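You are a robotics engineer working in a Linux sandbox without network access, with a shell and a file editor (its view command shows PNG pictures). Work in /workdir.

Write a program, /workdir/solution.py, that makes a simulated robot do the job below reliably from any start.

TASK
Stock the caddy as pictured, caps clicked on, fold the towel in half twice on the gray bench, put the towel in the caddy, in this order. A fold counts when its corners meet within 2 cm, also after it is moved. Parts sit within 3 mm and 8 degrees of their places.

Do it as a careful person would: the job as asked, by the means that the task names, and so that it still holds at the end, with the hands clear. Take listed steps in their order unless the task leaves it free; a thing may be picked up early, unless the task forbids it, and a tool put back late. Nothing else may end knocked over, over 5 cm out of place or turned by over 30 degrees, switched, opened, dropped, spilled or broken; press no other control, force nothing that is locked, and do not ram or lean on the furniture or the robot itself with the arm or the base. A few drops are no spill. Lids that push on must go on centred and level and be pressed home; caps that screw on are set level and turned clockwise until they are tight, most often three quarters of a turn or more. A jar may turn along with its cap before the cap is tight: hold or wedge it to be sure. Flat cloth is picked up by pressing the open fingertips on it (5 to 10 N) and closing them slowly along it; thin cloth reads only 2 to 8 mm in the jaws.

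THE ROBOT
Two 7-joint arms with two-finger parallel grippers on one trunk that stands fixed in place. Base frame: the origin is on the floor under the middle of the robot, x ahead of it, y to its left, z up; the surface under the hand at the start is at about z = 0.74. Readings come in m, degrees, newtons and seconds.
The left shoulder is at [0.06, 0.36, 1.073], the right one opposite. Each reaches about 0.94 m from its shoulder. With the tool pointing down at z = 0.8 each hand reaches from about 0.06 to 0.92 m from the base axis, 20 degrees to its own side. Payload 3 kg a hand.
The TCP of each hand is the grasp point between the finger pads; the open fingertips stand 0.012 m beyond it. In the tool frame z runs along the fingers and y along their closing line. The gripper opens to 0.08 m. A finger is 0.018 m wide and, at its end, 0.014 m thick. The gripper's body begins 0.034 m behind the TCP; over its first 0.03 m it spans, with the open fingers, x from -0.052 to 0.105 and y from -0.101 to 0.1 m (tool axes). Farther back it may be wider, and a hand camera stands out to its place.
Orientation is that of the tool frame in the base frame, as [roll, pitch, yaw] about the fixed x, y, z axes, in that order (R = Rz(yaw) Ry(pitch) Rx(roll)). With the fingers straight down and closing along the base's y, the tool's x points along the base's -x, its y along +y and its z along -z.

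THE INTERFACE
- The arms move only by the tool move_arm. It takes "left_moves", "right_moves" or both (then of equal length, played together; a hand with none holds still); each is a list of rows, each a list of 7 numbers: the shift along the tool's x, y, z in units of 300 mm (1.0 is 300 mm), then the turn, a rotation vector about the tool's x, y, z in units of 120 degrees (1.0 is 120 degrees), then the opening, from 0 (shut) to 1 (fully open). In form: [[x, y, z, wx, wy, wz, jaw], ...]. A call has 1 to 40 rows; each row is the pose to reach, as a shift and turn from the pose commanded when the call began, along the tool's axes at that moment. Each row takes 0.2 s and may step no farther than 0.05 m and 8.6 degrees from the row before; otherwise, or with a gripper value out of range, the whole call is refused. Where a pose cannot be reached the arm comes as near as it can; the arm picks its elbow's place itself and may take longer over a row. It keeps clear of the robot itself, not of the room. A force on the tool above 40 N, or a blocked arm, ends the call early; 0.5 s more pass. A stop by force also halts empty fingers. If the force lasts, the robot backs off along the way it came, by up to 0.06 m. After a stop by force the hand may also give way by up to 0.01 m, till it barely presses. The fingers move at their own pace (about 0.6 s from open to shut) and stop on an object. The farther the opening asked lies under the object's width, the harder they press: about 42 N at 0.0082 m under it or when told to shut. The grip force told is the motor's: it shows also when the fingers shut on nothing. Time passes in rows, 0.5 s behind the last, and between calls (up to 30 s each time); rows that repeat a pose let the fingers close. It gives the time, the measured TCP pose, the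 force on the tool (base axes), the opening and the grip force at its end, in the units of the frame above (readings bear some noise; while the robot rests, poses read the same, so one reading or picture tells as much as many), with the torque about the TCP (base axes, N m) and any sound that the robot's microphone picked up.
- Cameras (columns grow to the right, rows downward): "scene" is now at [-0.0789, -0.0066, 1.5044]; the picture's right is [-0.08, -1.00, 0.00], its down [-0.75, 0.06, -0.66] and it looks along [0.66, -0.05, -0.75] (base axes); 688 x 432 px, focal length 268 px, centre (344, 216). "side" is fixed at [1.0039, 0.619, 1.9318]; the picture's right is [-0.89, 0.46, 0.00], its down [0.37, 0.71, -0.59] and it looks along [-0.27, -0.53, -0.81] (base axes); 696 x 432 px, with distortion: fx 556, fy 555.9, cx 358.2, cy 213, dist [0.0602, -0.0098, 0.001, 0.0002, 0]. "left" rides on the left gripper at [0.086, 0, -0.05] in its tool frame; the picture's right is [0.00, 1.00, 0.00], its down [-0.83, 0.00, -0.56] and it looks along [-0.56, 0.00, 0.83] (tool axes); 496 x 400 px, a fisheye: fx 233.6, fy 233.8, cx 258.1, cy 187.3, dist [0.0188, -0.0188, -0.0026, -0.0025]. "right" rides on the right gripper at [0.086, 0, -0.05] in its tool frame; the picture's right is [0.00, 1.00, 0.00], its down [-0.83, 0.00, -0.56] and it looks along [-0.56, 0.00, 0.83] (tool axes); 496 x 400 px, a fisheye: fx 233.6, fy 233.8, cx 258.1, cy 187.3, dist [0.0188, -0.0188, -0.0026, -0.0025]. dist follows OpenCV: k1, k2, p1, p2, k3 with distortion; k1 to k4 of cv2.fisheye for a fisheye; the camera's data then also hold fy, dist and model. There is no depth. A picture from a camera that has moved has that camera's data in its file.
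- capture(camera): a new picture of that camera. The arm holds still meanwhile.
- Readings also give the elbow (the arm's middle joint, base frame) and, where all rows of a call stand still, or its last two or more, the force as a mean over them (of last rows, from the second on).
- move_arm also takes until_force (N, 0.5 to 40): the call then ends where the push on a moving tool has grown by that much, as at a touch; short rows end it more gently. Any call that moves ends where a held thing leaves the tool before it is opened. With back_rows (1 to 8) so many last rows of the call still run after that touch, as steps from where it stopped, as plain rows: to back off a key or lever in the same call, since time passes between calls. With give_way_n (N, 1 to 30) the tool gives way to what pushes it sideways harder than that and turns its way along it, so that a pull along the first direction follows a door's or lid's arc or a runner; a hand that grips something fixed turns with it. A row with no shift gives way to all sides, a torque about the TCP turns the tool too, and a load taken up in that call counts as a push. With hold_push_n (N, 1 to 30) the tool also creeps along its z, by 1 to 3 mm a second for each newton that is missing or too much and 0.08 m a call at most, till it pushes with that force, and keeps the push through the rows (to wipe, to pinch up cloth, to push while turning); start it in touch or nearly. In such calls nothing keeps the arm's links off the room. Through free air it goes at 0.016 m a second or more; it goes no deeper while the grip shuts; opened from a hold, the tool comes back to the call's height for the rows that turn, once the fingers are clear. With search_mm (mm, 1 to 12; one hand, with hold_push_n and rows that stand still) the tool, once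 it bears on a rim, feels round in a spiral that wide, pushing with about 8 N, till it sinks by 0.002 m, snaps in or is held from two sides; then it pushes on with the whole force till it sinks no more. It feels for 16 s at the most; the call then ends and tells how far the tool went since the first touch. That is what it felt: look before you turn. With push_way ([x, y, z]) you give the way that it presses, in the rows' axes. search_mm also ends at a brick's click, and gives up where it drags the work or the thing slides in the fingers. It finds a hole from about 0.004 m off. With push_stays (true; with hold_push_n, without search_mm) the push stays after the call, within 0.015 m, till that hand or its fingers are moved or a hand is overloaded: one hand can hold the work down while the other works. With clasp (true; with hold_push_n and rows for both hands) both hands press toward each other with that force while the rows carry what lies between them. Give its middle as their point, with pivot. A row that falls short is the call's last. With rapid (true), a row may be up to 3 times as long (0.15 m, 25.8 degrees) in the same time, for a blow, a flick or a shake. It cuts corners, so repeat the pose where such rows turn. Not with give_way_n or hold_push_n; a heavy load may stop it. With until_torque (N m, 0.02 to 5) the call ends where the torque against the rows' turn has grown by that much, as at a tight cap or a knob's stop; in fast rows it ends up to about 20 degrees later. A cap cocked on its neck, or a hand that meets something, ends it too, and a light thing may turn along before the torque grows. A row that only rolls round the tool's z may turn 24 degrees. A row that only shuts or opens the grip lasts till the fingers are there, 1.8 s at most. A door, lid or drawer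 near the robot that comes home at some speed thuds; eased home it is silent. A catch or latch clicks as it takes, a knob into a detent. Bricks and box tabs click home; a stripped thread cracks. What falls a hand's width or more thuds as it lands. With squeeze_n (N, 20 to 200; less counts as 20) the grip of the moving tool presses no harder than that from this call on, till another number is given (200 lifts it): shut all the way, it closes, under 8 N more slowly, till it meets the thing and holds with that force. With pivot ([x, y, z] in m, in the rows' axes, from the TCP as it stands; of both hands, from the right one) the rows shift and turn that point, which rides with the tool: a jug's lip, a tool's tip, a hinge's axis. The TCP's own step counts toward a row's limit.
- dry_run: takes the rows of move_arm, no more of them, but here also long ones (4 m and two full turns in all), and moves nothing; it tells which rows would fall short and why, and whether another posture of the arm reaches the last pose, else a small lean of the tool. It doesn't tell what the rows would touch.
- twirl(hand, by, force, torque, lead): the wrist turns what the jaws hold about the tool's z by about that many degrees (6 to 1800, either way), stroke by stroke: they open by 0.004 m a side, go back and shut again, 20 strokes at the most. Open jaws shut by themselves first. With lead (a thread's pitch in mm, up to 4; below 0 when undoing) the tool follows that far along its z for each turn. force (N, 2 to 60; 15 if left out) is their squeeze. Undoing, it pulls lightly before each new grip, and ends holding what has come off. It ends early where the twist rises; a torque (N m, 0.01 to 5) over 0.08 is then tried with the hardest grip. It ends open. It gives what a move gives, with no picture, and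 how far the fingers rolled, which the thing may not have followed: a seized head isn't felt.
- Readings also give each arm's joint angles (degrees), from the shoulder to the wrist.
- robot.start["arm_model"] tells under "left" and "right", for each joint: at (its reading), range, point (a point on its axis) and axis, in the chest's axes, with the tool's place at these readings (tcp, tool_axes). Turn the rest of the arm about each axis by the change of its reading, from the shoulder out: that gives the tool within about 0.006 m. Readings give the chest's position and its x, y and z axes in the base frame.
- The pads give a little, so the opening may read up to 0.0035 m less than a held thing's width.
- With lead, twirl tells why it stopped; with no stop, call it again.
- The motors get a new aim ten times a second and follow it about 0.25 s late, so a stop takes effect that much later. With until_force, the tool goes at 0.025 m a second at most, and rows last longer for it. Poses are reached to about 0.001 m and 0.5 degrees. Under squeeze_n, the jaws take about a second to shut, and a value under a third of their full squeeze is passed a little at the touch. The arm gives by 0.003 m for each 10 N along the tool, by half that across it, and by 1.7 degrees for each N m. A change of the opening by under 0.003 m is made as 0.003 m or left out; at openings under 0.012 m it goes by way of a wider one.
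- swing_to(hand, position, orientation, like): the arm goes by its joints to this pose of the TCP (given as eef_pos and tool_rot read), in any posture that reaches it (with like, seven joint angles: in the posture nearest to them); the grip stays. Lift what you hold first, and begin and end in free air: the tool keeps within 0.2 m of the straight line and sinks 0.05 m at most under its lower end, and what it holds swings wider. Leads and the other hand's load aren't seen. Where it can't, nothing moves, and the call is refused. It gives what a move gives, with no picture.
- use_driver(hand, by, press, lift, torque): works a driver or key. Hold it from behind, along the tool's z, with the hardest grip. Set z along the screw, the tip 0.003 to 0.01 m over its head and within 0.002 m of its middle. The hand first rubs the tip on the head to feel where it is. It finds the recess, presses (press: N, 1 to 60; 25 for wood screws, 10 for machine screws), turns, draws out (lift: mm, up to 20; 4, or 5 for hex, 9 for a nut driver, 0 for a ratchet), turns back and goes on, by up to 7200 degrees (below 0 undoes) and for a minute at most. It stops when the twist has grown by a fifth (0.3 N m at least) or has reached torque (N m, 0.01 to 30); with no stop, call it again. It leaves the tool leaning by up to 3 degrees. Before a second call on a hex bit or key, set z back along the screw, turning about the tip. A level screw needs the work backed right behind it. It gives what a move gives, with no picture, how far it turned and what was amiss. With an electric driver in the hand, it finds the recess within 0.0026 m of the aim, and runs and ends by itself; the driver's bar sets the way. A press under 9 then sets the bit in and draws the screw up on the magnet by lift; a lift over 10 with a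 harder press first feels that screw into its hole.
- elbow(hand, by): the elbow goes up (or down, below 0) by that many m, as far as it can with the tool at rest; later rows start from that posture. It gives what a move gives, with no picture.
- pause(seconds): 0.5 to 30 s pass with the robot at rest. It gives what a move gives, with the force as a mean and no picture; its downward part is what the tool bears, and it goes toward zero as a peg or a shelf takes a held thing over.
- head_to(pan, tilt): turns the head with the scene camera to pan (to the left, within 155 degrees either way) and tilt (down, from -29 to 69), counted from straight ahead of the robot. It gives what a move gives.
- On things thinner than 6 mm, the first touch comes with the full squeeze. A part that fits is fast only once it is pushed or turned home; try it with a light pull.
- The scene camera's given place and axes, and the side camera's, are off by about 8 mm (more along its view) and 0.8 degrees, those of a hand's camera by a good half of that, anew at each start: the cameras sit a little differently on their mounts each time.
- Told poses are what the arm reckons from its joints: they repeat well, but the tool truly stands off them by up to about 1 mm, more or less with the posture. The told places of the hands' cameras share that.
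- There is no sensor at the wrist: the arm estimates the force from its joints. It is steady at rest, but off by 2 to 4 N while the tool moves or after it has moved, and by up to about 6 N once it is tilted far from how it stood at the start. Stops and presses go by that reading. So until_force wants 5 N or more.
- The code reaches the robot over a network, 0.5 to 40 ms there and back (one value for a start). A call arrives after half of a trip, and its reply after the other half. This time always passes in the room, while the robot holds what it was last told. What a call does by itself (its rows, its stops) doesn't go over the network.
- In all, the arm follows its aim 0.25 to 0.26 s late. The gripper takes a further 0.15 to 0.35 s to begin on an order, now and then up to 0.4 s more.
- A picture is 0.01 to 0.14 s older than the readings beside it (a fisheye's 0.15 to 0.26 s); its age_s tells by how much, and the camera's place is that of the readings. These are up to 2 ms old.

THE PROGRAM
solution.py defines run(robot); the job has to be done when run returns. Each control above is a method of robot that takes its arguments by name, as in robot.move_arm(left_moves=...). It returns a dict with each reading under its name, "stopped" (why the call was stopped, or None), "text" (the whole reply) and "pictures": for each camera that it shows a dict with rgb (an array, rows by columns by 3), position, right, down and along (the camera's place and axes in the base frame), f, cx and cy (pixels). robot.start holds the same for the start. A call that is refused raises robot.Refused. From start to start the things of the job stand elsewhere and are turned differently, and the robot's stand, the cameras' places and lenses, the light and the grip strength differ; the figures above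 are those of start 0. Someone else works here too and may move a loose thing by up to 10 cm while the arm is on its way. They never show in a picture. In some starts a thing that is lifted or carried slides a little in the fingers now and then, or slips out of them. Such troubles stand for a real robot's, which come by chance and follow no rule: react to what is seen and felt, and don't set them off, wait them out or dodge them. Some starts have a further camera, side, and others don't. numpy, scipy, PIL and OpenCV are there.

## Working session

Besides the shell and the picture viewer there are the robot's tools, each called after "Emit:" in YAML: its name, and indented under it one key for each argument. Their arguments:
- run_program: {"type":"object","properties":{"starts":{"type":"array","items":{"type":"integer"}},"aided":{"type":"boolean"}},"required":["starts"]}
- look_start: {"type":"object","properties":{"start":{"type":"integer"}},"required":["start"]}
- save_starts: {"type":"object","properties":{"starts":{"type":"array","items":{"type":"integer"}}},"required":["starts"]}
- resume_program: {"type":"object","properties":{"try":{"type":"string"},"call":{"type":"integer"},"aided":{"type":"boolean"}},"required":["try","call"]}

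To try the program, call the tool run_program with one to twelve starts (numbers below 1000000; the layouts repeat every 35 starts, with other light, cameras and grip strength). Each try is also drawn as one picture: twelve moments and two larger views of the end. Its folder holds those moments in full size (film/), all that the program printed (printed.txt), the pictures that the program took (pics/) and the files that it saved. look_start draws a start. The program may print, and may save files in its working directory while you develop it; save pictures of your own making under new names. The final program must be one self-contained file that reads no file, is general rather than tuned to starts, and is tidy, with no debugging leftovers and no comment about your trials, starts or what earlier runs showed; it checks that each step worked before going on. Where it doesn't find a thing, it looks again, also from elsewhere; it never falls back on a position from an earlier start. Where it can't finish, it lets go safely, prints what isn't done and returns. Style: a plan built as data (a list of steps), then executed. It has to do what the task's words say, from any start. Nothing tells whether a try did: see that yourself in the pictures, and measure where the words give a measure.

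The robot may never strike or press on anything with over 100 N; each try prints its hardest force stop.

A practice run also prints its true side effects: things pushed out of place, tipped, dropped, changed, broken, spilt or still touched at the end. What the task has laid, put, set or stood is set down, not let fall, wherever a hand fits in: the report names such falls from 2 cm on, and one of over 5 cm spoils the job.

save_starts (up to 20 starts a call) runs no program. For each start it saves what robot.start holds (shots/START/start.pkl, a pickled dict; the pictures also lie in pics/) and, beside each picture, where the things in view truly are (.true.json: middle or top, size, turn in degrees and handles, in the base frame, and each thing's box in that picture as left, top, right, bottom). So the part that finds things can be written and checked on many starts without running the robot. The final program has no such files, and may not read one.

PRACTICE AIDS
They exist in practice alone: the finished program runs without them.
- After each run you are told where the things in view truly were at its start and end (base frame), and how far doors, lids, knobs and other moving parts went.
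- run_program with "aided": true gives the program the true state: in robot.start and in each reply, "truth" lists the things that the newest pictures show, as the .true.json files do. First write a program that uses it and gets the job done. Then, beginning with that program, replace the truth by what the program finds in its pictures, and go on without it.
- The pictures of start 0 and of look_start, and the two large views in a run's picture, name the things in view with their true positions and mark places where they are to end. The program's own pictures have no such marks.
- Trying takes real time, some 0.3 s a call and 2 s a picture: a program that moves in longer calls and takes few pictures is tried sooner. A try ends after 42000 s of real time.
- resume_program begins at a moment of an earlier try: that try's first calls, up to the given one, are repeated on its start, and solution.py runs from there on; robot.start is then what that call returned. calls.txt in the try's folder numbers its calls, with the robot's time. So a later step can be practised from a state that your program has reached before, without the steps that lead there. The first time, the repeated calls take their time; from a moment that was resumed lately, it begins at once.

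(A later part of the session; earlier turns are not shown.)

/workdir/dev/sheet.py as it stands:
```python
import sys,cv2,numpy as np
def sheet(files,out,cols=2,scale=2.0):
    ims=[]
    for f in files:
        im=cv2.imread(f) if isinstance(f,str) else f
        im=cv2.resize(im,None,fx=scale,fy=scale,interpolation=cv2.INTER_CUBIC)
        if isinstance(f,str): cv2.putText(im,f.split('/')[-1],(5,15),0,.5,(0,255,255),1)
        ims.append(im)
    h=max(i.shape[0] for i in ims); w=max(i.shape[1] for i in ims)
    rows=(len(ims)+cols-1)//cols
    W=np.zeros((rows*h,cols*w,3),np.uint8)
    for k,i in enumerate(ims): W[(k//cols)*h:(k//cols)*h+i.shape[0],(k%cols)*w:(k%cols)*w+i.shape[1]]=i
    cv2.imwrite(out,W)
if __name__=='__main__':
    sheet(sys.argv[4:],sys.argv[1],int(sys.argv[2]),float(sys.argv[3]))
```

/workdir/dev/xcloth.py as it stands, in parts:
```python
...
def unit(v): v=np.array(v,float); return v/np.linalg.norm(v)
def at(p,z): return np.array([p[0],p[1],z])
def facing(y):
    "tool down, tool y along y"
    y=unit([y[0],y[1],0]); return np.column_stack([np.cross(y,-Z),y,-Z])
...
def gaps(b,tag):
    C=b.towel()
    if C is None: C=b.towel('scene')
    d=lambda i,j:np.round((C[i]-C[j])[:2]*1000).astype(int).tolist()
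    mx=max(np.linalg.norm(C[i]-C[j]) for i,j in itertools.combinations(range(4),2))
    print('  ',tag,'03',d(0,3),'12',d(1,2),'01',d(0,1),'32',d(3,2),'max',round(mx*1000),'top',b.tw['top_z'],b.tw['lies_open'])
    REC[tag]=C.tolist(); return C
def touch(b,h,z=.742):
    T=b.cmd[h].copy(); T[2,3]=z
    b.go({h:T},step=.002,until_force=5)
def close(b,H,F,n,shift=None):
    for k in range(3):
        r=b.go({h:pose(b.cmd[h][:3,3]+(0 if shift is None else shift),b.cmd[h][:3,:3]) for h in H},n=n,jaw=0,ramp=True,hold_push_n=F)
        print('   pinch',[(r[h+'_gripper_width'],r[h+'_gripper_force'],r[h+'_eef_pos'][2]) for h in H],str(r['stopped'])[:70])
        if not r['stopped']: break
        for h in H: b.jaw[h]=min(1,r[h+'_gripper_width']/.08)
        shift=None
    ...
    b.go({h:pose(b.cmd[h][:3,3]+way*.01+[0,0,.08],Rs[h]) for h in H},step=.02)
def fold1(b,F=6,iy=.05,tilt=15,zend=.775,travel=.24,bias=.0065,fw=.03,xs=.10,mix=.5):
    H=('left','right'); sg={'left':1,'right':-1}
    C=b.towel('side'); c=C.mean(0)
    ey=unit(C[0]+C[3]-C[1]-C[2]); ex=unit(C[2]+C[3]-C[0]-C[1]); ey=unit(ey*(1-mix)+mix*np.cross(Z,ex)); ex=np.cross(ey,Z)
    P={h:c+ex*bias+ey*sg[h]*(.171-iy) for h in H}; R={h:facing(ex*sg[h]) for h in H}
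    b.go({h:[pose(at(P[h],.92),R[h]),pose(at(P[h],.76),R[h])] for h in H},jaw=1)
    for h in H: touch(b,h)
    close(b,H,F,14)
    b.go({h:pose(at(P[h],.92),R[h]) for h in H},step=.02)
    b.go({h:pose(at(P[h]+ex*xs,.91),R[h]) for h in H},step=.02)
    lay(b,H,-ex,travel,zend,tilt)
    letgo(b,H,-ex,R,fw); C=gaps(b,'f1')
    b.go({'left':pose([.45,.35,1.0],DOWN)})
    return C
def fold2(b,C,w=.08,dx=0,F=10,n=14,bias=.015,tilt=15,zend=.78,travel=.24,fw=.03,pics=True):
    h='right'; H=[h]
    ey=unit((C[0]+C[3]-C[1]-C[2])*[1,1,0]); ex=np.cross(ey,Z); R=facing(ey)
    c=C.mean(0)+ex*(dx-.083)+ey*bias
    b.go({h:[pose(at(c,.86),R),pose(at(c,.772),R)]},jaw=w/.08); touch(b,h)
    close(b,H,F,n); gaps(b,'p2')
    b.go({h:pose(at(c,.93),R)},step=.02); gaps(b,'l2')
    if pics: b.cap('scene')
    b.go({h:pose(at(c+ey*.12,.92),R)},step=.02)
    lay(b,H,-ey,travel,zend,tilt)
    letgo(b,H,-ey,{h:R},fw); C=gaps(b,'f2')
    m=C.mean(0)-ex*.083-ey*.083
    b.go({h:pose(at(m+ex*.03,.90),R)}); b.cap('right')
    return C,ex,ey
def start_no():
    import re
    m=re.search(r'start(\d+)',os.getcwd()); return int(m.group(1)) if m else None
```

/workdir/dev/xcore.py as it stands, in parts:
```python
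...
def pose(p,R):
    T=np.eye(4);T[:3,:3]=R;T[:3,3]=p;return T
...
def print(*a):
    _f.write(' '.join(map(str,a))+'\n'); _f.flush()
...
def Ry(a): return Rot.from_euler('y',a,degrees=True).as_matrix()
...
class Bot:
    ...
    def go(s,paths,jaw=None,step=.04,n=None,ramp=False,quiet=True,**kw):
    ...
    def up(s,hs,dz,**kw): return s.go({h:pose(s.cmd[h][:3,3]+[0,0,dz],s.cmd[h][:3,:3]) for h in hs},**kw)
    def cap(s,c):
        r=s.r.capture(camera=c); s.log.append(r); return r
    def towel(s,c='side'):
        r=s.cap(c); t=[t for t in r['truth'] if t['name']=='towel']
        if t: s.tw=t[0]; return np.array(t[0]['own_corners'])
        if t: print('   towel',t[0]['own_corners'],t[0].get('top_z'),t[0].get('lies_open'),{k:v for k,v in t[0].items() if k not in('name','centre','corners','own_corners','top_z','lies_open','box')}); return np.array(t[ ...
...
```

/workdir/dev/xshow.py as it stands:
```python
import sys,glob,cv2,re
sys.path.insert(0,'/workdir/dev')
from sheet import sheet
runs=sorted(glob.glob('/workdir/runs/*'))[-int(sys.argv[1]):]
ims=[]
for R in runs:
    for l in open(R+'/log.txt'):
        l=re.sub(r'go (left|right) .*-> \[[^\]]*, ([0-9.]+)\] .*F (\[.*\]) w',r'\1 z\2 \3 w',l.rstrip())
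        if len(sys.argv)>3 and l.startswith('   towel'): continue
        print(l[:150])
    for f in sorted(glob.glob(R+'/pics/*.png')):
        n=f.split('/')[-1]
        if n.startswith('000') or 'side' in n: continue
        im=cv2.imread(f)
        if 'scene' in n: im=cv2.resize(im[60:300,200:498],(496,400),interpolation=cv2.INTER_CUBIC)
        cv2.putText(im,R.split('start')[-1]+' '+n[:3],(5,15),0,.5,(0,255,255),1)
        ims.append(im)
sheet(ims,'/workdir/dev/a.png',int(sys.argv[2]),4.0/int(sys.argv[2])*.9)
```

View /workdir/dev/a.png

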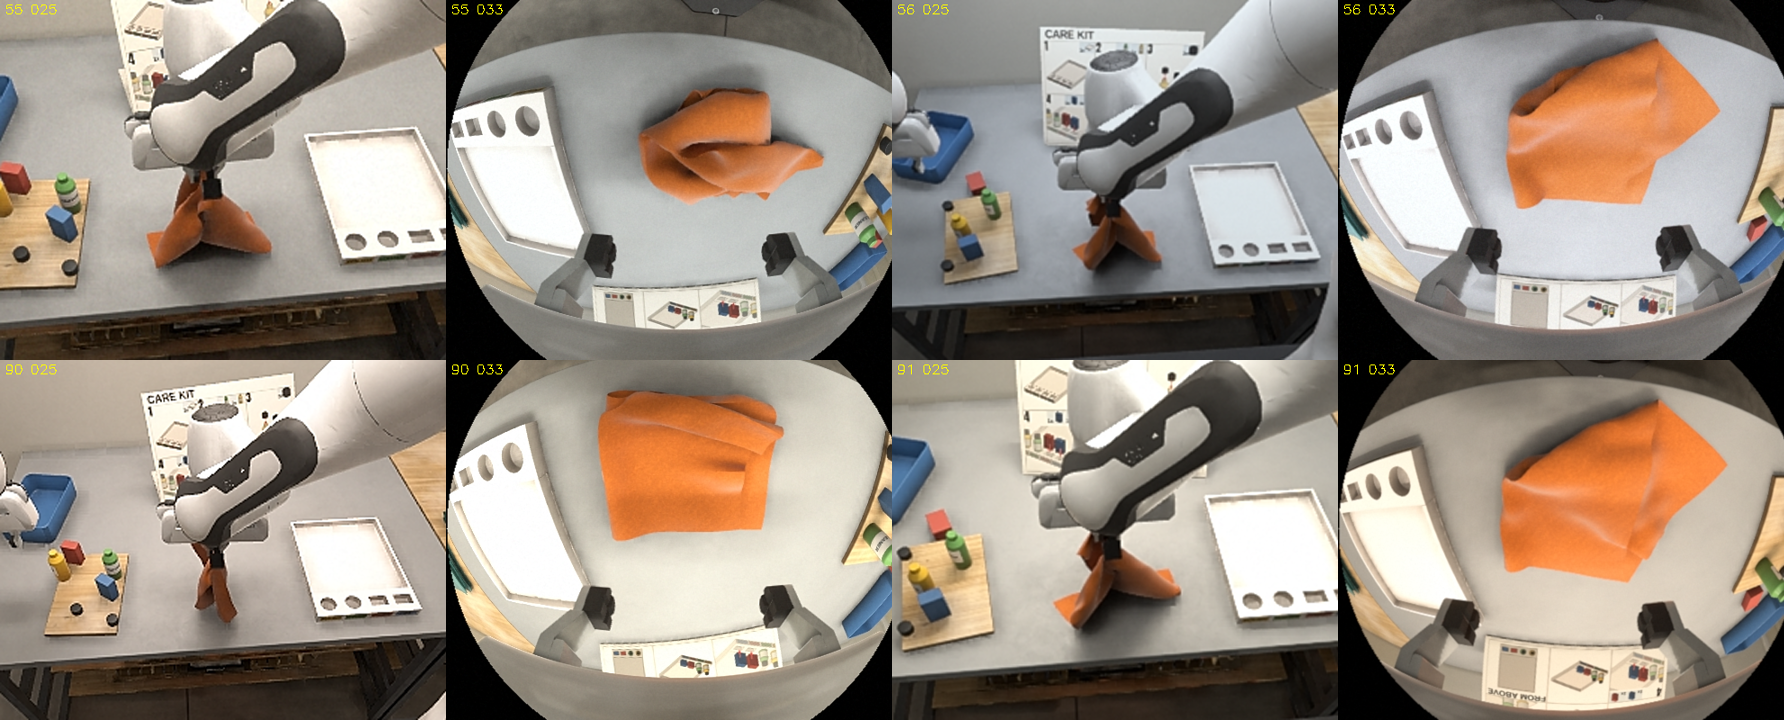

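```bash
cd /workdir && cat dev/xcore.py dev/xcloth.py > solution.py; cat >> solution.py <<'E'
def show(b,tag,pic=True):
    C=b.towel(); 
    print(tag,np.round(C*1000).astype(int).tolist(),'03',np.round((C[0]-C[3])*1000),'12',np.round((C[1]-C[2])*1000),b.tw['top_z'])
    if pic: b.cap('left')
def run(robot):
    b=Bot(robot); s=start_no()
    F=6; iy=.05; bias={55:0,90:.0065,125:.0065}[s]; step={55:.02,90:.02,125:.008}[s]
    H=('left','right'); sg={'left':1,'right':-1}
    C=b.towel('side'); c=C.mean(0); ex=np.array([1,0,0.]); ey=np.array([0,1,0.])
    P={h:c+ex*bias+ey*sg[h]*(.171-iy) for h in H}; R={h:facing(ex*sg[h]) for h in H}
    b.go({h:[pose(at(P[h],.92),R[h]),pose(at(P[h],.76),R[h])] for h in H},jaw=1)
    for h in H: touch(b,h)
    close(b,H,F,14); show(b,'pinched')
    b.go({h:pose(at(P[h],.92),R[h]) for h in H},step=step); show(b,'up')
    b.go({h:pose(at(P[h]+ex*.1,.90),R[h]) for h in H},step=step); show(b,'moved',False)
    for k,(x,z,t) in enumerate([(.05,.86,4),(0,.82,8),(-.06,.785,12),(-.12,.775,15)]):
        b.go({h:pose(at(P[h]+ex*x,z),Ry(-t)@R[h]) for h in H},step=step); show(b,'lay%d'%k,k in(1,3))
    b.go({h:pose(b.cmd[h][:3,3]-ex*.03,b.cmd[h][:3,:3]) for h in H},n=6,jaw=1,ramp=True); show(b,'open',False)
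    b.go({'right':pose([c[0],c[1]-.2,.95],R['right']),'left':pose([c[0]-.11,c[1]+.14,.84],R['left'])},step=.02); show(b,'gone')
E
```

```text
(no output)
```

Emit:
run_program:
  starts: [55,90,125]
  aided: true

```text
start 55: the program ran to its end; ended at 27 s after 27 calls; force stops 0; side effects: none; picture: runs/013_start55/film.png
truly, at the start (base frame, m): polish bottle middle [0.572, 0.31, 0.795], turned 170.0 degrees; cleaner bottle middle [0.566, 0.185, 0.795], turned -50.0 degrees; red buffing block middle [0.622, 0.287, 0.782], turned -108.0 degrees; blue buffing block middle [0.505, 0.193, 0.782], turned -127.0 degrees; black bottle cap middle [0.464, 0.264, 0.76], turned -95.0 degrees; black bottle cap middle [0.428, 0.18, 0.76], turned -155.0 degrees; towel middle [0.567, -0.07, 0.741], its own corners [[0.393, 0.109, 0.741], [0.392, -0.233, 0.741], [0.733, -0.243, 0.741], [0.734, 0.101, 0.741]], 100% lying open; gray bench top [0.747, -0.07, 0.74], turned 90.0 degrees; caddy top [0.581, -0.4, 0.746], turned -90.0 degrees; care goods board middle [0.523, 0.244, 0.746], turned -94.0 degrees; caddy middle [0.552, -0.4, 0.752], turned -90.0 degrees; towel tub middle [0.816, 0.407, 0.77], turned -100.0 degrees; care kit leaflet middle [0.94, -0.121, 0.873], turned -78.0 degrees
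truly, at the end (base frame, m): polish bottle middle [0.572, 0.31, 0.795], turned 170.0 degrees; cleaner bottle middle [0.566, 0.185, 0.795], turned -50.0 degrees; red buffing block middle [0.622, 0.287, 0.782], turned -108.0 degrees; blue buffing block middle [0.505, 0.193, 0.782], turned -127.0 degrees; black bottle cap middle [0.464, 0.264, 0.76], turned -95.0 degrees; black bottle cap middle [0.428, 0.18, 0.76], turned -155.0 degrees; towel middle [0.492, -0.067, 0.742], its own corners [[0.565, 0.113, 0.741], [0.569, -0.23, 0.741], [0.574, -0.237, 0.743], [0.57, 0.105, 0.743]], 51% lying open; gray bench top [0.747, -0.07, 0.74], turned 90.0 degrees; caddy top [0.581, -0.4, 0.746], turned -90.0 degrees; care goods board middle [0.523, 0.244, 0.746], turned -94.0 degrees; caddy middle [0.552, -0.4, 0.752], turned -90.0 degrees; care kit leaflet middle [0.94, -0.121, 0.873], turned -78.0 degrees

start 90: the program ran to its end; ended at 31 s after 27 calls; force stops 0; side effects: none; picture: runs/013_start90/film.png
truly, at the start (base frame, m): polish bottle middle [0.573, 0.31, 0.795], turned 170.0 degrees; cleaner bottle middle [0.566, 0.185, 0.795], turned -50.0 degrees; red buffing block middle [0.622, 0.287, 0.782], turned -108.0 degrees; blue buffing block middle [0.505, 0.193, 0.782], turned -127.0 degrees; black bottle cap middle [0.464, 0.264, 0.76], turned -95.0 degrees; black bottle cap middle [0.428, 0.18, 0.76], turned -155.0 degrees; towel middle [0.567, -0.071, 0.741], its own corners [[0.393, 0.109, 0.741], [0.392, -0.233, 0.741], [0.733, -0.243, 0.741], [0.734, 0.1, 0.741]], 100% lying open; gray bench top [0.747, -0.07, 0.74], turned 90.0 degrees; caddy top [0.581, -0.4, 0.746], turned -90.0 degrees; caddy middle [0.552, -0.4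, 0.752], turned -90.0 degrees; care goods board middle [0.523, 0.244, 0.746], turned -94.0 degrees; towel tub middle [0.816, 0.407, 0.77], turned -100.0 degrees
truly, at the end (base frame, m): polish bottle middle [0.573, 0.31, 0.795], turned 170.0 degrees; cleaner bottle middle [0.566, 0.185, 0.795], turned -50.0 degrees; red buffing block middle [0.622, 0.287, 0.782], turned -108.0 degrees; blue buffing block middle [0.505, 0.193, 0.782], turned -127.0 degrees; black bottle cap middle [0.464, 0.264, 0.76], turned -95.0 degrees; black bottle cap middle [0.428, 0.18, 0.76], turned -155.0 degrees; towel middle [0.497, -0.068, 0.743], its own corners [[0.569, 0.116, 0.741], [0.569, -0.21, 0.741], [0.566, -0.245, 0.741], [0.579, 0.097, 0.741]], 51% lying open; gray bench top [0.747, -0.07, 0.74], turned 90.0 degrees; caddy top [0.581, -0.4, 0.746], turned -90.0 degrees; care goods board middle [0.523, 0.244, 0.746], turned -94.0 degrees; caddy middle [0.552, -0.4, 0.752], turned -90.0 degrees; care kit leaflet middle [0.94, -0.121, 0.873], turned -78.0 degrees

start 125: the program ran to its end; ended at 34 s after 27 calls; force stops 0; side effects: none; picture: runs/013_start125/film.png
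truly, at the start (base frame, m): polish bottle middle [0.573, 0.31, 0.795], turned 170.0 degrees; cleaner bottle middle [0.566, 0.185, 0.795], turned -50.0 degrees; red buffing block middle [0.622, 0.287, 0.782], turned -108.0 degrees; blue buffing block middle [0.505, 0.193, 0.782], turned -127.0 degrees; black bottle cap middle [0.464, 0.264, 0.76], turned -95.0 degrees; black bottle cap middle [0.428, 0.18, 0.76], turned -155.0 degrees; towel middle [0.567, -0.071, 0.741], its own corners [[0.393, 0.109, 0.741], [0.392, -0.233, 0.741], [0.733, -0.243, 0.741], [0.734, 0.1, 0.741]], 100% lying open; gray bench top [0.747, -0.07, 0.74], turned 90.0 degrees; caddy top [0.581, -0.4, 0.746], turned -90.0 degrees; care goods board middle [0.523, 0.244, 0.746], turned -94.0 degrees; caddy middle [0.552, -0.4, 0.752], turned -90.0 degrees; towel tub middle [0.816, 0.407, 0.77], turned -100.0 degrees
truly, at the end (base frame, m): polish bottle middle [0.573, 0.31, 0.795], turned 170.0 degrees; cleaner bottle middle [0.566, 0.185, 0.795], turned -50.0 degrees; red buffing block middle [0.622, 0.287, 0.782], turned -108.0 degrees; blue buffing block middle [0.505, 0.193, 0.782], turned -127.0 degrees; black bottle cap middle [0.464, 0.264, 0.76], turned -95.0 degrees; black bottle cap middle [0.428, 0.18, 0.76], turned -155.0 degrees; towel middle [0.495, -0.077, 0.743], its own corners [[0.567, 0.106, 0.741], [0.577, -0.231, 0.741], [0.565, -0.254, 0.741], [0.577, 0.088, 0.741]], 52% lying open; gray bench top [0.747, -0.07, 0.74], turned 90.0 degrees; caddy top [0.581, -0.4, 0.746], turned -90.0 degrees; care goods board middle [0.523, 0.244, 0.746], turned -94.0 degrees; caddy middle [0.552, -0.4, 0.752], turned -90.0 degrees; care kit leaflet middle [0.94, -0.121, 0.873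], turned -78.0 degrees
```

```bash
cd /workdir && python dev/xshow.py 3 5
```

```text
   pinch [(0.0029, 35.7, 0.7546), (0.0027, 32.3, 0.7539)] None
pinched [[433, 109, 741], [441, -232, 741], [678, -249, 741], [698, 94, 741]] 03 [-265.   15.    0.] 12 [-237.   17.    0.] 0.776
up [[568, 109, 771], [553, -219, 766], [586, -251, 793], [573, 87, 768]] 03 [-5. 22.  3.] 12 [-33.  32. -27.] 0.938
moved [[669, 109, 750], [654, -219, 744], [689, -252, 773], [678, 86, 746]] 03 [-9. 23.  4.] 12 [-35.  33. -29.] 0.918
lay0 [[655, 108, 741], [663, -226, 741], [656, -251, 741], [662, 92, 742]] 03 [-7. 16. -1.] 12 [ 7. 25.  0.] 0.878
lay1 [[654, 109, 741], [663, -225, 741], [655, -249, 741], [663, 93, 743]] 03 [-9. 16. -2.] 12 [ 8. 24.  0.] 0.837
lay2 [[628, 110, 741], [631, -227, 741], [619, -250, 741], [637, 92, 741]] 03 [-9. 18.  0.] 12 [12. 23.  0.] 0.801
lay3 [[574, 111, 741], [578, -226, 741], [565, -249, 741], [582, 92, 741]] 03 [-8. 19.  0.] 12 [13. 23.  0.] 0.791
open [[567, 106, 741], [577, -231, 741], [565, -254, 741], [577, 88, 741]] 03 [-10.  18.   0.] 12 [12. 23.  0.] 0.771
gone [[567, 106, 741], [577, -231, 741], [565, -254, 741], [577, 88, 741]] 03 [-10.  18.   0.] 12 [12. 23.  0.] 0.771
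   pinch [(0.0028, 26.8, 0.7528), (0.0028, 27.3, 0.7537)] None
pinched [[429, 108, 741], [432, -234, 741], [695, -243, 741], [694, 101, 741]] 03 [-265.    7.    0.] 12 [-263.    9.    0.] 0.761
up [[537, 107, 771], [549, -232, 769], [582, -238, 770], [551, 90, 770]] 03 [-14.  17.   1.] 12 [-33.   6.  -1.] 0.922
moved [[635, 108, 751], [653, -233, 748], [682, -236, 749], [648, 91, 751]] 03 [-13.  17.   0.] 12 [-29.   3.  -1.] 0.901
lay0 [[642, 109, 741], [662, -231, 741], [670, -238, 742], [659, 98, 741]] 03 [-17.  11.   0.] 12 [-8.  7. -1.] 0.867
lay1 [[642, 111, 741], [656, -231, 741], [663, -238, 743], [661, 100, 741]] 03 [-19.  11.   0.] 12 [-7.  7. -2.] 0.829
lay2 [[624, 109, 741], [625, -234, 741], [629, -241, 743], [628, 100, 743]] 03 [-4.  9. -2.] 12 [-4.  7. -2.] 0.795
lay3 [[568, 110, 741], [571, -233, 741], [576, -240, 743], [572, 101, 743]] 03 [-4.  9. -2.] 12 [-5.  7. -2.] 0.786
open [[565, 113, 741], [569, -230, 741], [574, -237, 743], [570, 105, 743]] 03 [-5.  8. -2.] 12 [-5.  7. -2.] 0.768
gone [[565, 113, 741], [569, -230, 741], [574, -237, 743], [570, 105, 743]] 03 [-5.  8. -2.] 12 [-5.  7. -2.] 0.768
   pinch [(0.0029, 29.6, 0.7534), (0.0065, 4.2, 0.7536)] None
pinched [[434, 110, 741], [432, -232, 741], [685, -246, 741], [697, 96, 741]] 03 [-263.   14.    0.] 12 [-253.   14.    0.] 0.774
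up [[550, 115, 774], [542, -222, 758], [625, -232, 795], [571, 93, 770]] 03 [-21.  22.   4.] 12 [-83.  10. -37.] 0.935
moved [[650, 115, 753], [632, -221, 742], [716, -239, 773], [675, 91, 749]] 03 [-25.  24.   4.] 12 [-84.  18. -31.] 0.915
lay0 [[651, 117, 741], [634, -215, 741], [679, -240, 741], [665, 99, 741]] 03 [-14.  18.   0.] 12 [-45.  25.   0.] 0.875
lay1 [[653, 118, 741], [628, -213, 741], [665, -239, 748], [667, 98, 741]] 03 [-14.  20.   0.] 12 [-37.  26.  -7.] 0.836
lay2 [[626, 115, 741], [612, -209, 741], [623, -245, 747], [638, 95, 741]] 03 [-12.  20.   0.] 12 [-11.  36.  -6.] 0.799
lay3 [[572, 116, 741], [572, -210, 741], [569, -246, 741], [582, 96, 741]] 03 [-10.  20.   0.] 12 [ 3. 36.  0.] 0.789
open [[569, 116, 741], [569, -210, 741], [566, -245, 741], [579, 97, 741]] 03 [-10.  19.   0.] 12 [ 3. 35.  0.] 0.773
gone [[569, 116, 741], [569, -210, 741], [566, -245, 741], [579, 97, 741]] 03 [-10.  19.   0.] 12 [ 3. 35.  0.] 0.773
```

View /workdir/dev/a.png

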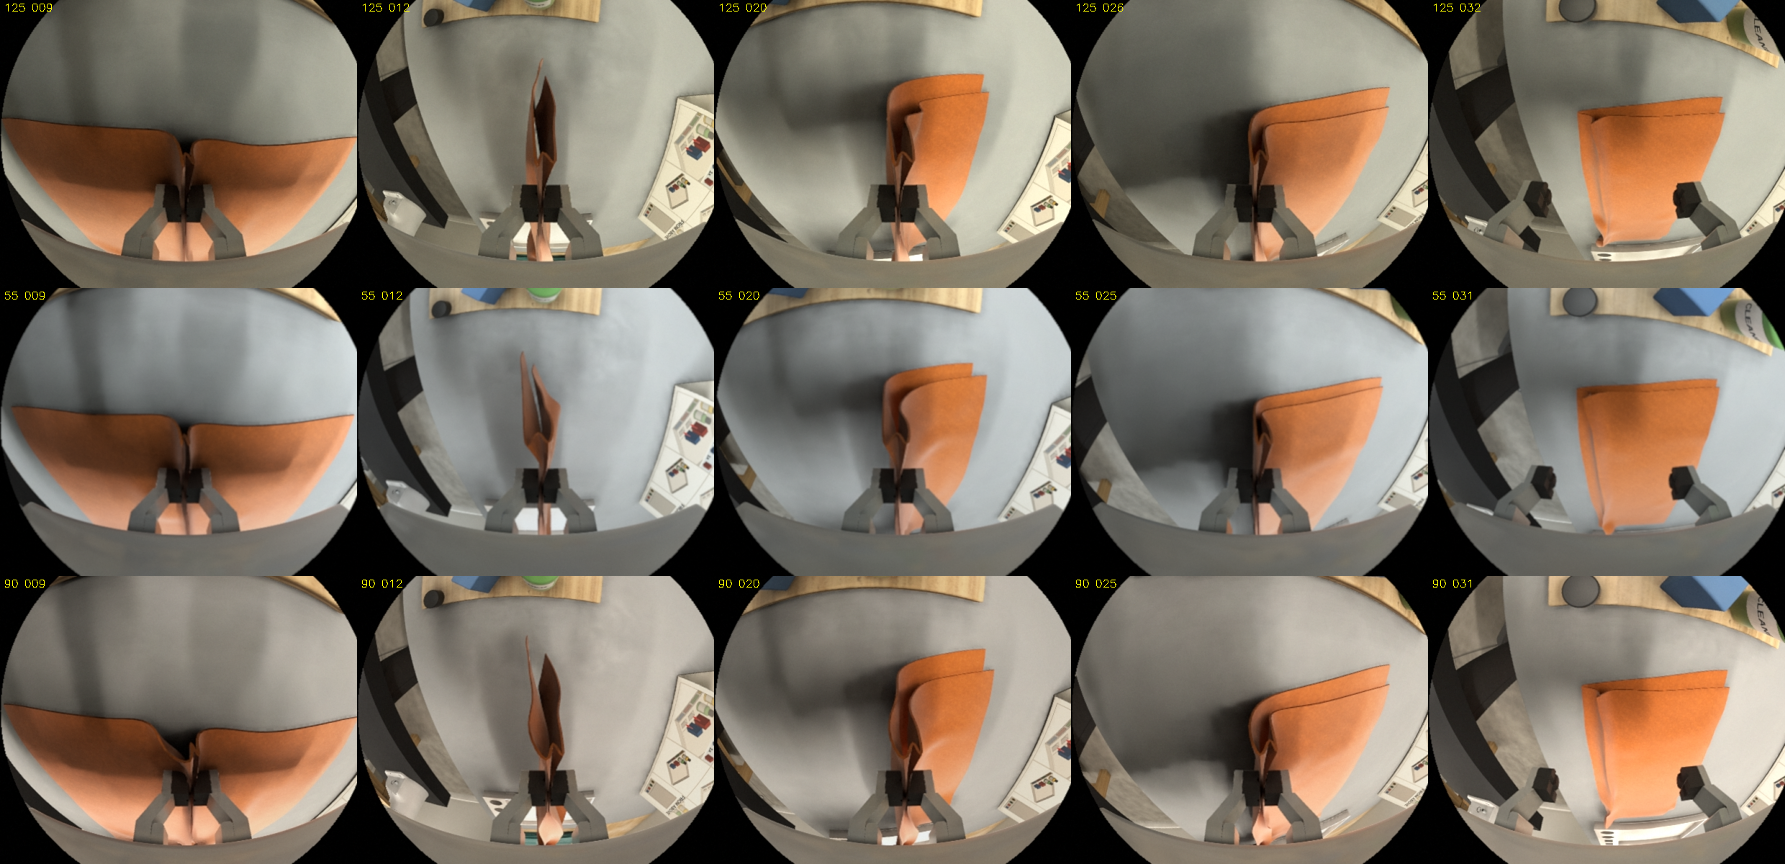

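```bash
cd /workdir && python - <<'E'
import cv2,glob,sys
sys.path.insert(0,'dev')
from sheet import sheet
ims=[]
for r in (55,90,125):
    fs=sorted(glob.glob(f'runs/013_start{r}/pics/*left.png'))[1:]
    for k,f in enumerate(fs):
        im=cv2.imread(f)
        if k in(0,1,3): ims.append(im[170:370,185:335] if k!=1 else im[70:270,185:335])
        if k==4: ims.append(im[120:320,130:280])
sheet([cv2.convertScaleAbs(i,alpha=1.5) for i in ims],'dev/a.png',6,2.2)
E
```

```text
(no output)
```

View /workdir/dev/a.png

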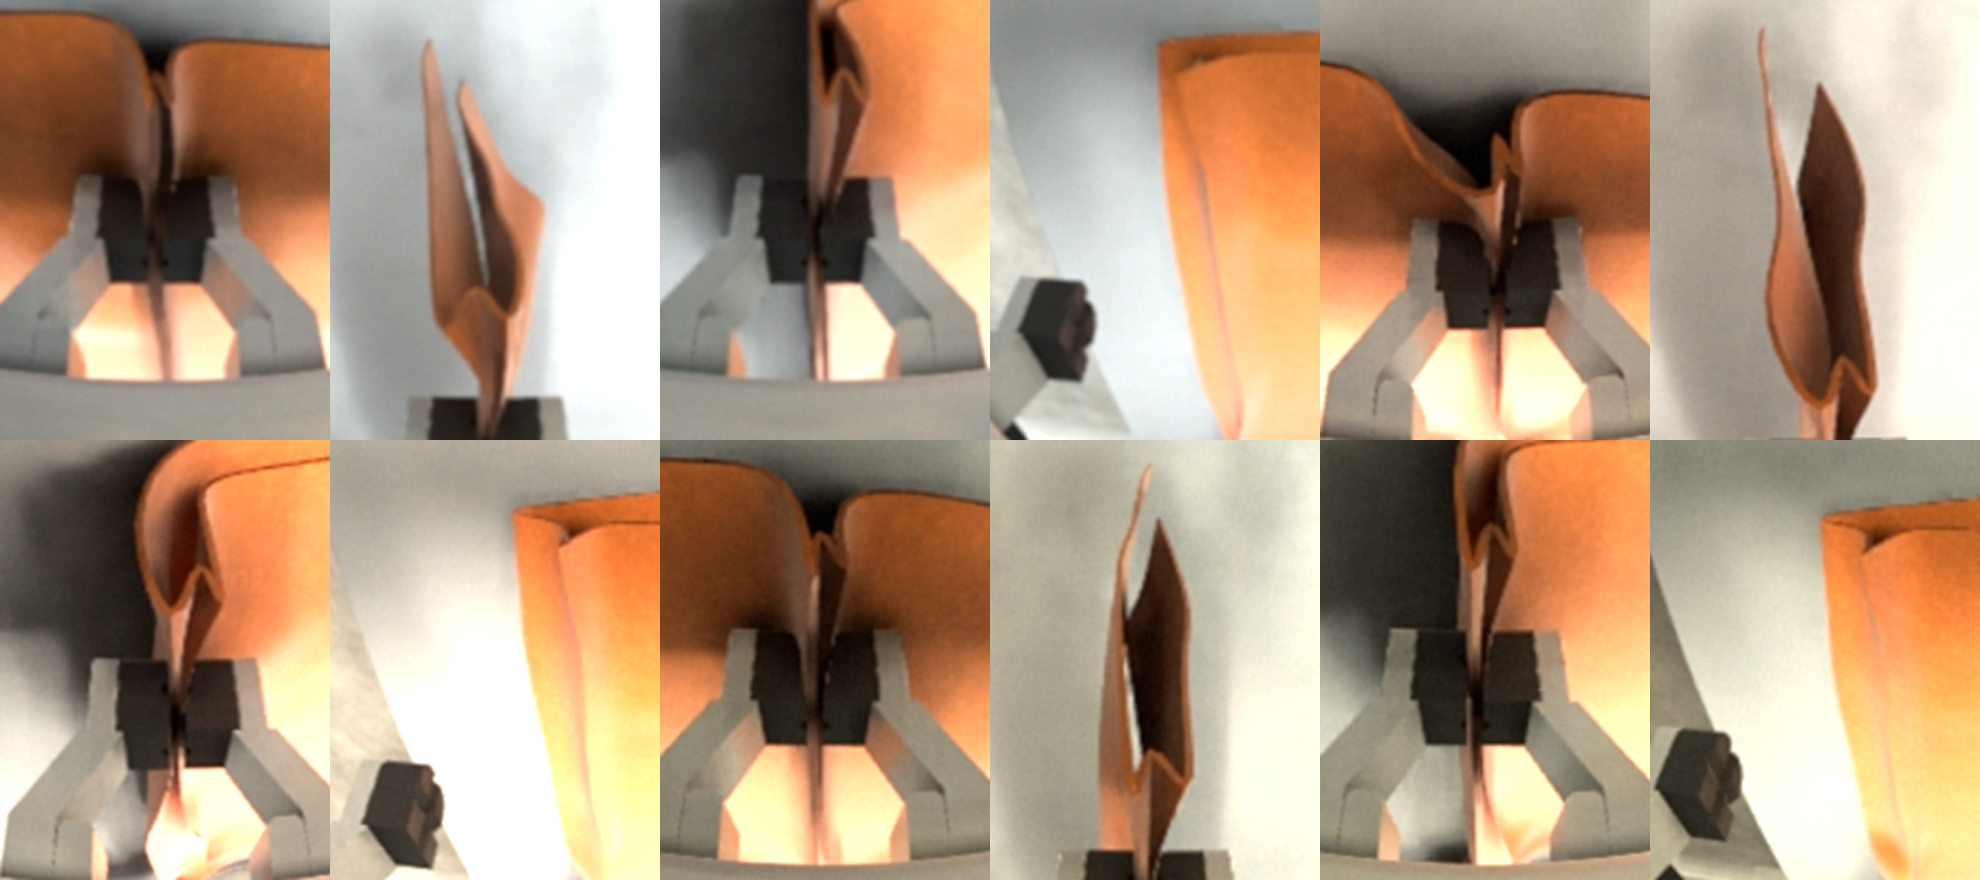

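```bash
cd /workdir && cat dev/xcore.py dev/xcloth.py > solution.py; cat >> solution.py <<'E'
def mm(v): return np.round(np.array(v)*1000).astype(int).tolist()
def run(robot):
    b=Bot(robot); s=start_no()
    T={55:[(.045,0,6),(.04,0,6),(.05,0,6),(.06,0,6),(.035,0,6),(.045,.003,6),(.045,-.003,6)],
       90:[(.08,0,6),(.08,.003,6),(.08,-.003,6),(.08,0,10),(.07,0,6),(.08,0,3),(.08,.0107,6)]}[s]
    H=('left','right'); sg={'left':1,'right':-1}; iy=.05
    for w,bias,F in T:
        C=b.towel('side'); c=C.mean(0); ey=unit(C[0]+C[3]-C[1]-C[2]); ex=np.cross(ey,Z)
        P={h:c+ex*bias+ey*sg[h]*(.171-iy) for h in H}; R={h:facing(ex*sg[h]) for h in H}
        b.go({h:[pose(at(P[h],.80),R[h]),pose(at(P[h],.76),R[h])] for h in H},jaw=w/.08)
        for h in H: touch(b,h)
        print('T',w,bias,F,'len',mm([C[3,0]-C[0,0],C[2,0]-C[1,0]]),b.tw['top_z'])
        close(b,H,F,14); D=b.towel(); print('   moved',mm((D-C)[:,0]),mm((D-C)[:,1]),b.tw['top_z']); b.cap('left')
        b.up(H,.025,step=.01); D=b.towel(); print('   lifted top',b.tw['top_z'],[b.last[h+'_gripper_width'] for h in H])
        b.up(H,-.02,step=.01)
        for h in H: touch(b,h)
        r=b.go({h:b.cmd[h] for h in H},n=14,jaw=1,ramp=True,hold_push_n=5)
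        b.up(H,.03)
E
```

```text
(no output)
```

Emit:
run_program:
  starts: [55,90]
  aided: true

```text
start 55: the program ran to its end; ended at 169 s after 98 calls; force stops 0; side effects: none; picture: runs/014_start55/film.png
truly, at the start (base frame, m): polish bottle middle [0.572, 0.31, 0.795], turned 170.0 degrees; cleaner bottle middle [0.566, 0.185, 0.795], turned -50.0 degrees; red buffing block middle [0.622, 0.287, 0.782], turned -108.0 degrees; blue buffing block middle [0.505, 0.193, 0.782], turned -127.0 degrees; black bottle cap middle [0.464, 0.264, 0.76], turned -95.0 degrees; black bottle cap middle [0.428, 0.18, 0.76], turned -155.0 degrees; towel middle [0.567, -0.07, 0.741], its own corners [[0.393, 0.109, 0.741], [0.392, -0.233, 0.741], [0.733, -0.243, 0.741], [0.734, 0.101, 0.741]], 100% lying open; gray bench top [0.747, -0.07, 0.74], turned 90.0 degrees; caddy top [0.581, -0.4, 0.746], turned -90.0 degrees; care goods board middle [0.523, 0.244, 0.746], turned -94.0 degrees; caddy middle [0.552, -0.4, 0.752], turned -90.0 degrees; towel tub middle [0.816, 0.407, 0.77], turned -100.0 degrees; care kit leaflet middle [0.94, -0.121, 0.873], turned -78.0 degrees
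truly, at the end (base frame, m): polish bottle middle [0.572, 0.31, 0.795], turned 170.0 degrees; cleaner bottle middle [0.566, 0.185, 0.795], turned -50.0 degrees; red buffing block middle [0.622, 0.287, 0.782], turned -108.0 degrees; blue buffing block middle [0.505, 0.193, 0.782], turned -127.0 degrees; black bottle cap middle [0.464, 0.264, 0.76], turned -95.0 degrees; black bottle cap middle [0.428, 0.18, 0.76], turned -155.0 degrees; towel middle [0.575, -0.053, 0.742], its own corners [[0.587, 0.159, 0.741], [0.342, -0.032, 0.741], [0.567, -0.279, 0.741], [0.79, -0.024, 0.741]], 92% lying open; gray bench top [0.747, -0.07, 0.74], turned 90.0 degrees; caddy top [0.581, -0.4, 0.746], turned -90.0 degrees; care goods board middle [0.523, 0.244, 0.746], turned -94.0 degrees; caddy middle [0.552, -0.4, 0.752], turned -90.0 degrees; care kit leaflet middle [0.94, -0.121, 0.873], turned -78.0 degrees; towel tub middle [0.816, 0.407, 0.77], turned -100.0 degrees

start 90: the program ran to its end; ended at 234 s after 98 calls; force stops 0; side effects: none; picture: runs/014_start90/film.png
truly, at the start (base frame, m): polish bottle middle [0.573, 0.31, 0.795], turned 170.0 degrees; cleaner bottle middle [0.566, 0.185, 0.795], turned -50.0 degrees; red buffing block middle [0.622, 0.287, 0.782], turned -108.0 degrees; blue buffing block middle [0.505, 0.193, 0.782], turned -127.0 degrees; black bottle cap middle [0.464, 0.264, 0.76], turned -95.0 degrees; black bottle cap middle [0.428, 0.18, 0.76], turned -155.0 degrees; towel middle [0.567, -0.071, 0.741], its own corners [[0.393, 0.109, 0.741], [0.392, -0.233, 0.741], [0.733, -0.243, 0.741], [0.734, 0.1, 0.741]], 100% lying open; gray bench top [0.747, -0.07, 0.74], turned 90.0 degrees; caddy top [0.581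, -0.4, 0.746], turned -90.0 degrees; caddy middle [0.552, -0.4, 0.752], turned -90.0 degrees; care goods board middle [0.523, 0.244, 0.746], turned -94.0 degrees; towel tub middle [0.816, 0.407, 0.77], turned -100.0 degrees
truly, at the end (base frame, m): polish bottle middle [0.573, 0.31, 0.795], turned 170.0 degrees; cleaner bottle middle [0.566, 0.185, 0.795], turned -50.0 degrees; red buffing block middle [0.622, 0.287, 0.782], turned -108.0 degrees; blue buffing block middle [0.505, 0.193, 0.782], turned -127.0 degrees; black bottle cap middle [0.464, 0.264, 0.76], turned -95.0 degrees; black bottle cap middle [0.428, 0.18, 0.76], turned -155.0 degrees; towel middle [0.545, -0.07, 0.742], its own corners [[0.386, 0.114, 0.741], [0.376, -0.227, 0.741], [0.695, -0.247, 0.741], [0.706, 0.096, 0.741]], 98% lying open; gray bench top [0.747, -0.07, 0.74], turned 90.0 degrees; caddy top [0.581, -0.4, 0.746], turned -90.0 degrees; care goods board middle [0.523, 0.244, 0.746], turned -94.0 degrees; caddy middle [0.552, -0.4, 0.752], turned -90.0 degrees; care kit leaflet middle [0.94, -0.121, 0.873], turned -78.0 degrees; towel tub middle [0.816, 0.407, 0.77], turned -100.0 degrees
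```

```bash
cd /workdir && cat > dev/xzoom.py <<'E'
import sys,glob,cv2
sys.path.insert(0,'/workdir/dev')
from sheet import sheet
runs=sorted(glob.glob('/workdir/runs/*'))[-int(sys.argv[1]):]
ims=[]
for R in runs:
    print(open(R+'/log.txt').read())
    for f in sorted(glob.glob(R+'/pics/*.png')):
        n=f.split('/')[-1]
        if n.startswith('000') or 'side' in n or 'scene' in n: continue
        im=cv2.convertScaleAbs(cv2.imread(f)[150:370,175:345],alpha=1.3)
        cv2.putText(im,R.split('start')[-1]+' '+n[:3],(5,15),0,.4,(0,255,255),1); ims.append(im)
sheet(ims,'/workdir/dev/a.png',int(sys.argv[2]),1600/170/int(sys.argv[2]))
E
python dev/xzoom.py 2 7
```

```text
T 0.045 0 6 len [341, 341] 0.742
   pinch [(0.0024, 27.0, 0.753), (0.0024, 26.4, 0.7536)] None
   moved [19, 24, -20, -23] [-1, -2, 1, 0] 0.761
   lifted top 0.78 [0.0024, 0.0024]
T 0.04 0 6 len [293, 335] 0.765
   pinch [(0.0024, 27.0, 0.7552), (0.0024, 26.8, 0.7537)] None
   moved [-4, 21, -15, -28] [-8, -13, 2, -3] 0.766
   lifted top 0.786 [0.0024, 0.0024]
T 0.05 0 6 len [262, 329] 0.759
   pinch [(0.0, 21.0, 0.7551), (0.0024, 26.6, 0.7538)] None
   moved [-23, 25, -15, -22] [-8, -19, 4, 5] 0.761
   lifted top 0.78 [0.0, 0.0024]
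T 0.06 0 6 len [261, 318] 0.758
   pinch [(0.0064, 14.5, 0.7556), (0.0028, 6.3, 0.7537)] None
   moved [-20, 27, -42, -23] [-12, -27, -1, -6] 0.764
   lifted top 0.78 [0.002, 0.0024]
T 0.035 0 6 len [249, 296] 0.757
   pinch [(0.0, 21.0, 0.7553), (0.0024, 26.8, 0.7537)] None
   moved [0, 13, -13, -14] [0, -20, 6, 7] 0.76
   lifted top 0.782 [0.0, 0.0024]
T 0.045 0.003 6 len [234, 278] 0.758
   pinch [(0.0, 21.0, 0.7551), (0.0024, 26.7, 0.7538)] None
   moved [0, 13, -13, -10] [0, -23, 8, 8] 0.758
   lifted top 0.779 [0.0, 0.0024]
T 0.045 -0.003 6 len [221, 256] 0.758
   pinch [(0.0, 20.7, 0.7551), (0.0044, 3.3, 0.7536)] None
   moved [0, 9, -15, -11] [0, -23, 8, 9] 0.759
   lifted top 0.782 [0.0, 0.0024]

T 0.08 0 6 len [341, 341] 0.742
   pinch [(0.0029, 29.8, 0.7535), (0.0029, 29.2, 0.7539)] None
   moved [38, 40, -37, -39] [-1, -1, 0, 0] 0.762
   lifted top 0.782 [0.0029, 0.0029]
T 0.08 0.003 6 len [337, 338] 0.748
   pinch [(0.0029, 30.2, 0.7536), (0.0029, 29.4, 0.7537)] None
   moved [38, 40, -35, -39] [-1, -1, 0, 2] 0.759
   lifted top 0.78 [0.0029, 0.0029]
T 0.08 -0.003 6 len [336, 337] 0.749
   pinch [(0.0029, 30.0, 0.7538), (0.0029, 29.8, 0.7538)] None
   moved [36, 39, -37, -41] [0, 1, -1, 2] 0.76
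   lifted top 0.782 [0.0029, 0.0029]
T 0.08 0 10 len [333, 337] 0.747
   pinch [(0.0029, 29.8, 0.7534), (0.0029, 29.7, 0.7538)] None
   moved [39, 42, -36, -39] [0, 1, -2, 1] 0.761
   lifted top 0.78 [0.0029, 0.0029]
T 0.07 0 6 len [332, 335] 0.747
   pinch [(0.0029, 30.3, 0.7537), (0.0029, 29.8, 0.7538)] None
   moved [35, 33, -33, -44] [3, 0, 2, 2] 0.76
   lifted top 0.781 [0.0029, 0.0029]
T 0.08 0 3 len [329, 333] 0.756
   pinch [(0.0029, 29.6, 0.7537), (0.0029, 30.2, 0.7538)] None
   moved [33, 36, -35, -36] [-1, 0, -3, 1] 0.762
   lifted top 0.785 [0.0029, 0.0029]
T 0.08 0.0107 6 len [328, 334] 0.748
   pinch [(0.0025, 29.8, 0.7537), (0.0076, 19.4, 0.7537)] None
   moved [41, 35, -35, -40] [3, 1, -1, -7] 0.774
   lifted top 0.796 [0.0025, 0.0076]
```

View /workdir/dev/a.png

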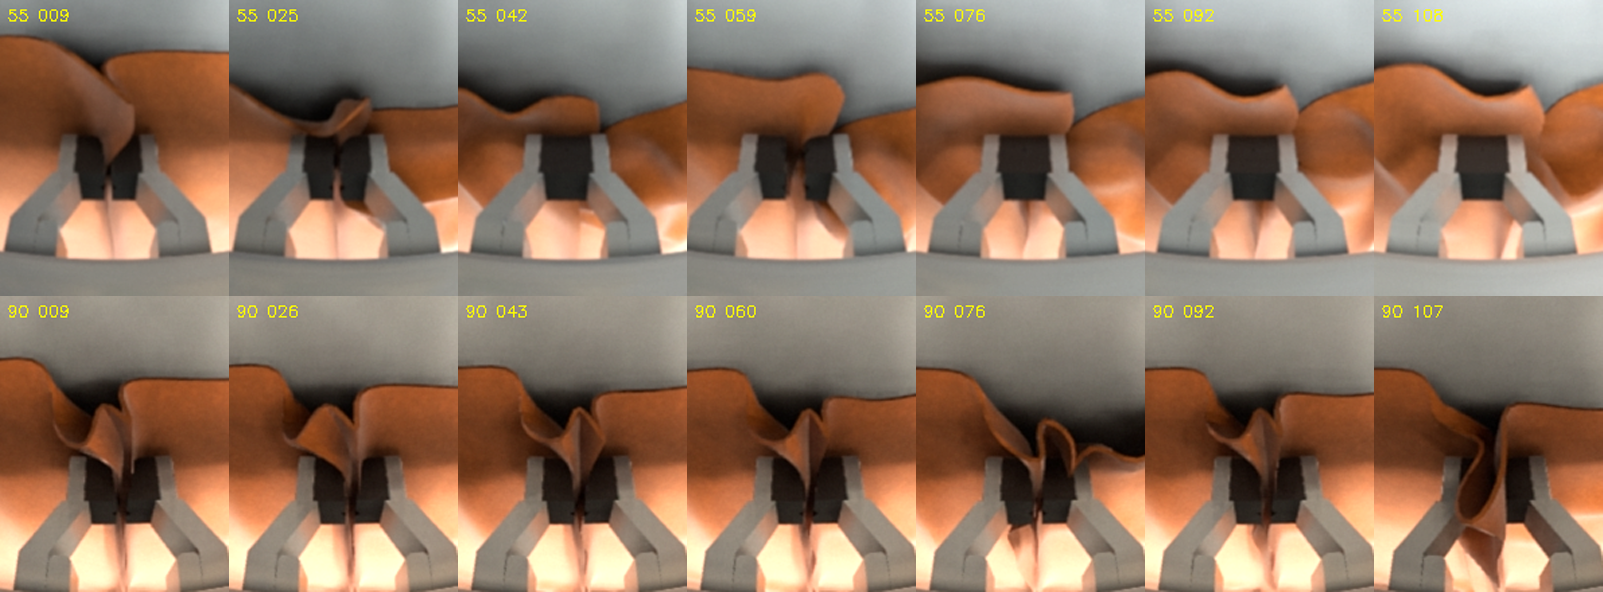

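```bash
cd /workdir && python - <<'E'
s=open('dev/xcloth.py').read()
s=s.replace("def fold1(b,F=6,iy=.05,tilt=15,zend=.775,travel=.24,bias=.0065,fw=.03,xs=.10,mix=.5):","def fold1(b,w=.045,F=6,iy=.05,tilt=15,zend=.775,travel=.24,bias=0,fw=.03,xs=.10,mix=0):")
s=s.replace("for h in H},jaw=1)\n    for h in H: touch(b,h)\n    close(b,H,F,14)\n    b.go({h:pose(at(P[h],.92),R[h]) for h in H},step=.02)\n    b.go({h:pose(at(P[h]+ex*xs,.91)","for h in H},jaw=w/.08)\n    for h in H: touch(b,h)\n    close(b,H,F,14); print('   moved',mm((b.towel()-C)@ex),b.tw['top_z'])\n    b.go({h:pose(at(P[h],.935),R[h]) for h in H},step=.02)\n    b.go({h:pose(at(P[h]+ex*xs,.925)")
s=s.replace("bias=.015,tilt=15","bias=0,tilt=15").replace("close(b,H,F,n); gaps(b,'p2')","close(b,H,F,n); print('   moved',mm((b.towel()-C)@ey),b.tw['top_z']); b.cap('right')")
s=s.replace("    b.go({h:pose(at(c,.93),R)},step=.02); gaps(b,'l2')\n    if pics: b.cap('scene')\n    b.go({h:pose(at(c+ey*.12,.92),R)},step=.02)","    b.go({h:pose(at(c,.95),R)},step=.02); print('   hang z',mm(b.towel()[:,2]),b.last[h+'_gripper_width']); b.cap('right')\n    b.go({h:pose(at(c+ey*.12,.94),R)},step=.02)")
s=s.replace("REC={}","REC={}\ndef mm(v): return np.round(np.array(v)*1000).astype(int).tolist()")
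open('dev/xcloth.py','w').write(s)
E
cat dev/xcore.py dev/xcloth.py > solution.py; cat >> solution.py <<'E'
def run(robot):
    b=Bot(robot); s=start_no()
    p={55:dict(w=.045,F=6),90:dict(w=.045,F=10),125:dict(w=.08,F=10),56:dict(w=.052,F=10),91:dict(w=.045,F=10,dx=.03),126:dict(w=.08,F=10,dx=.03)}[s]
    print('P',s,p)
    C=fold1(b); fold2(b,C,**p)
E
```

```text
(no output)
```

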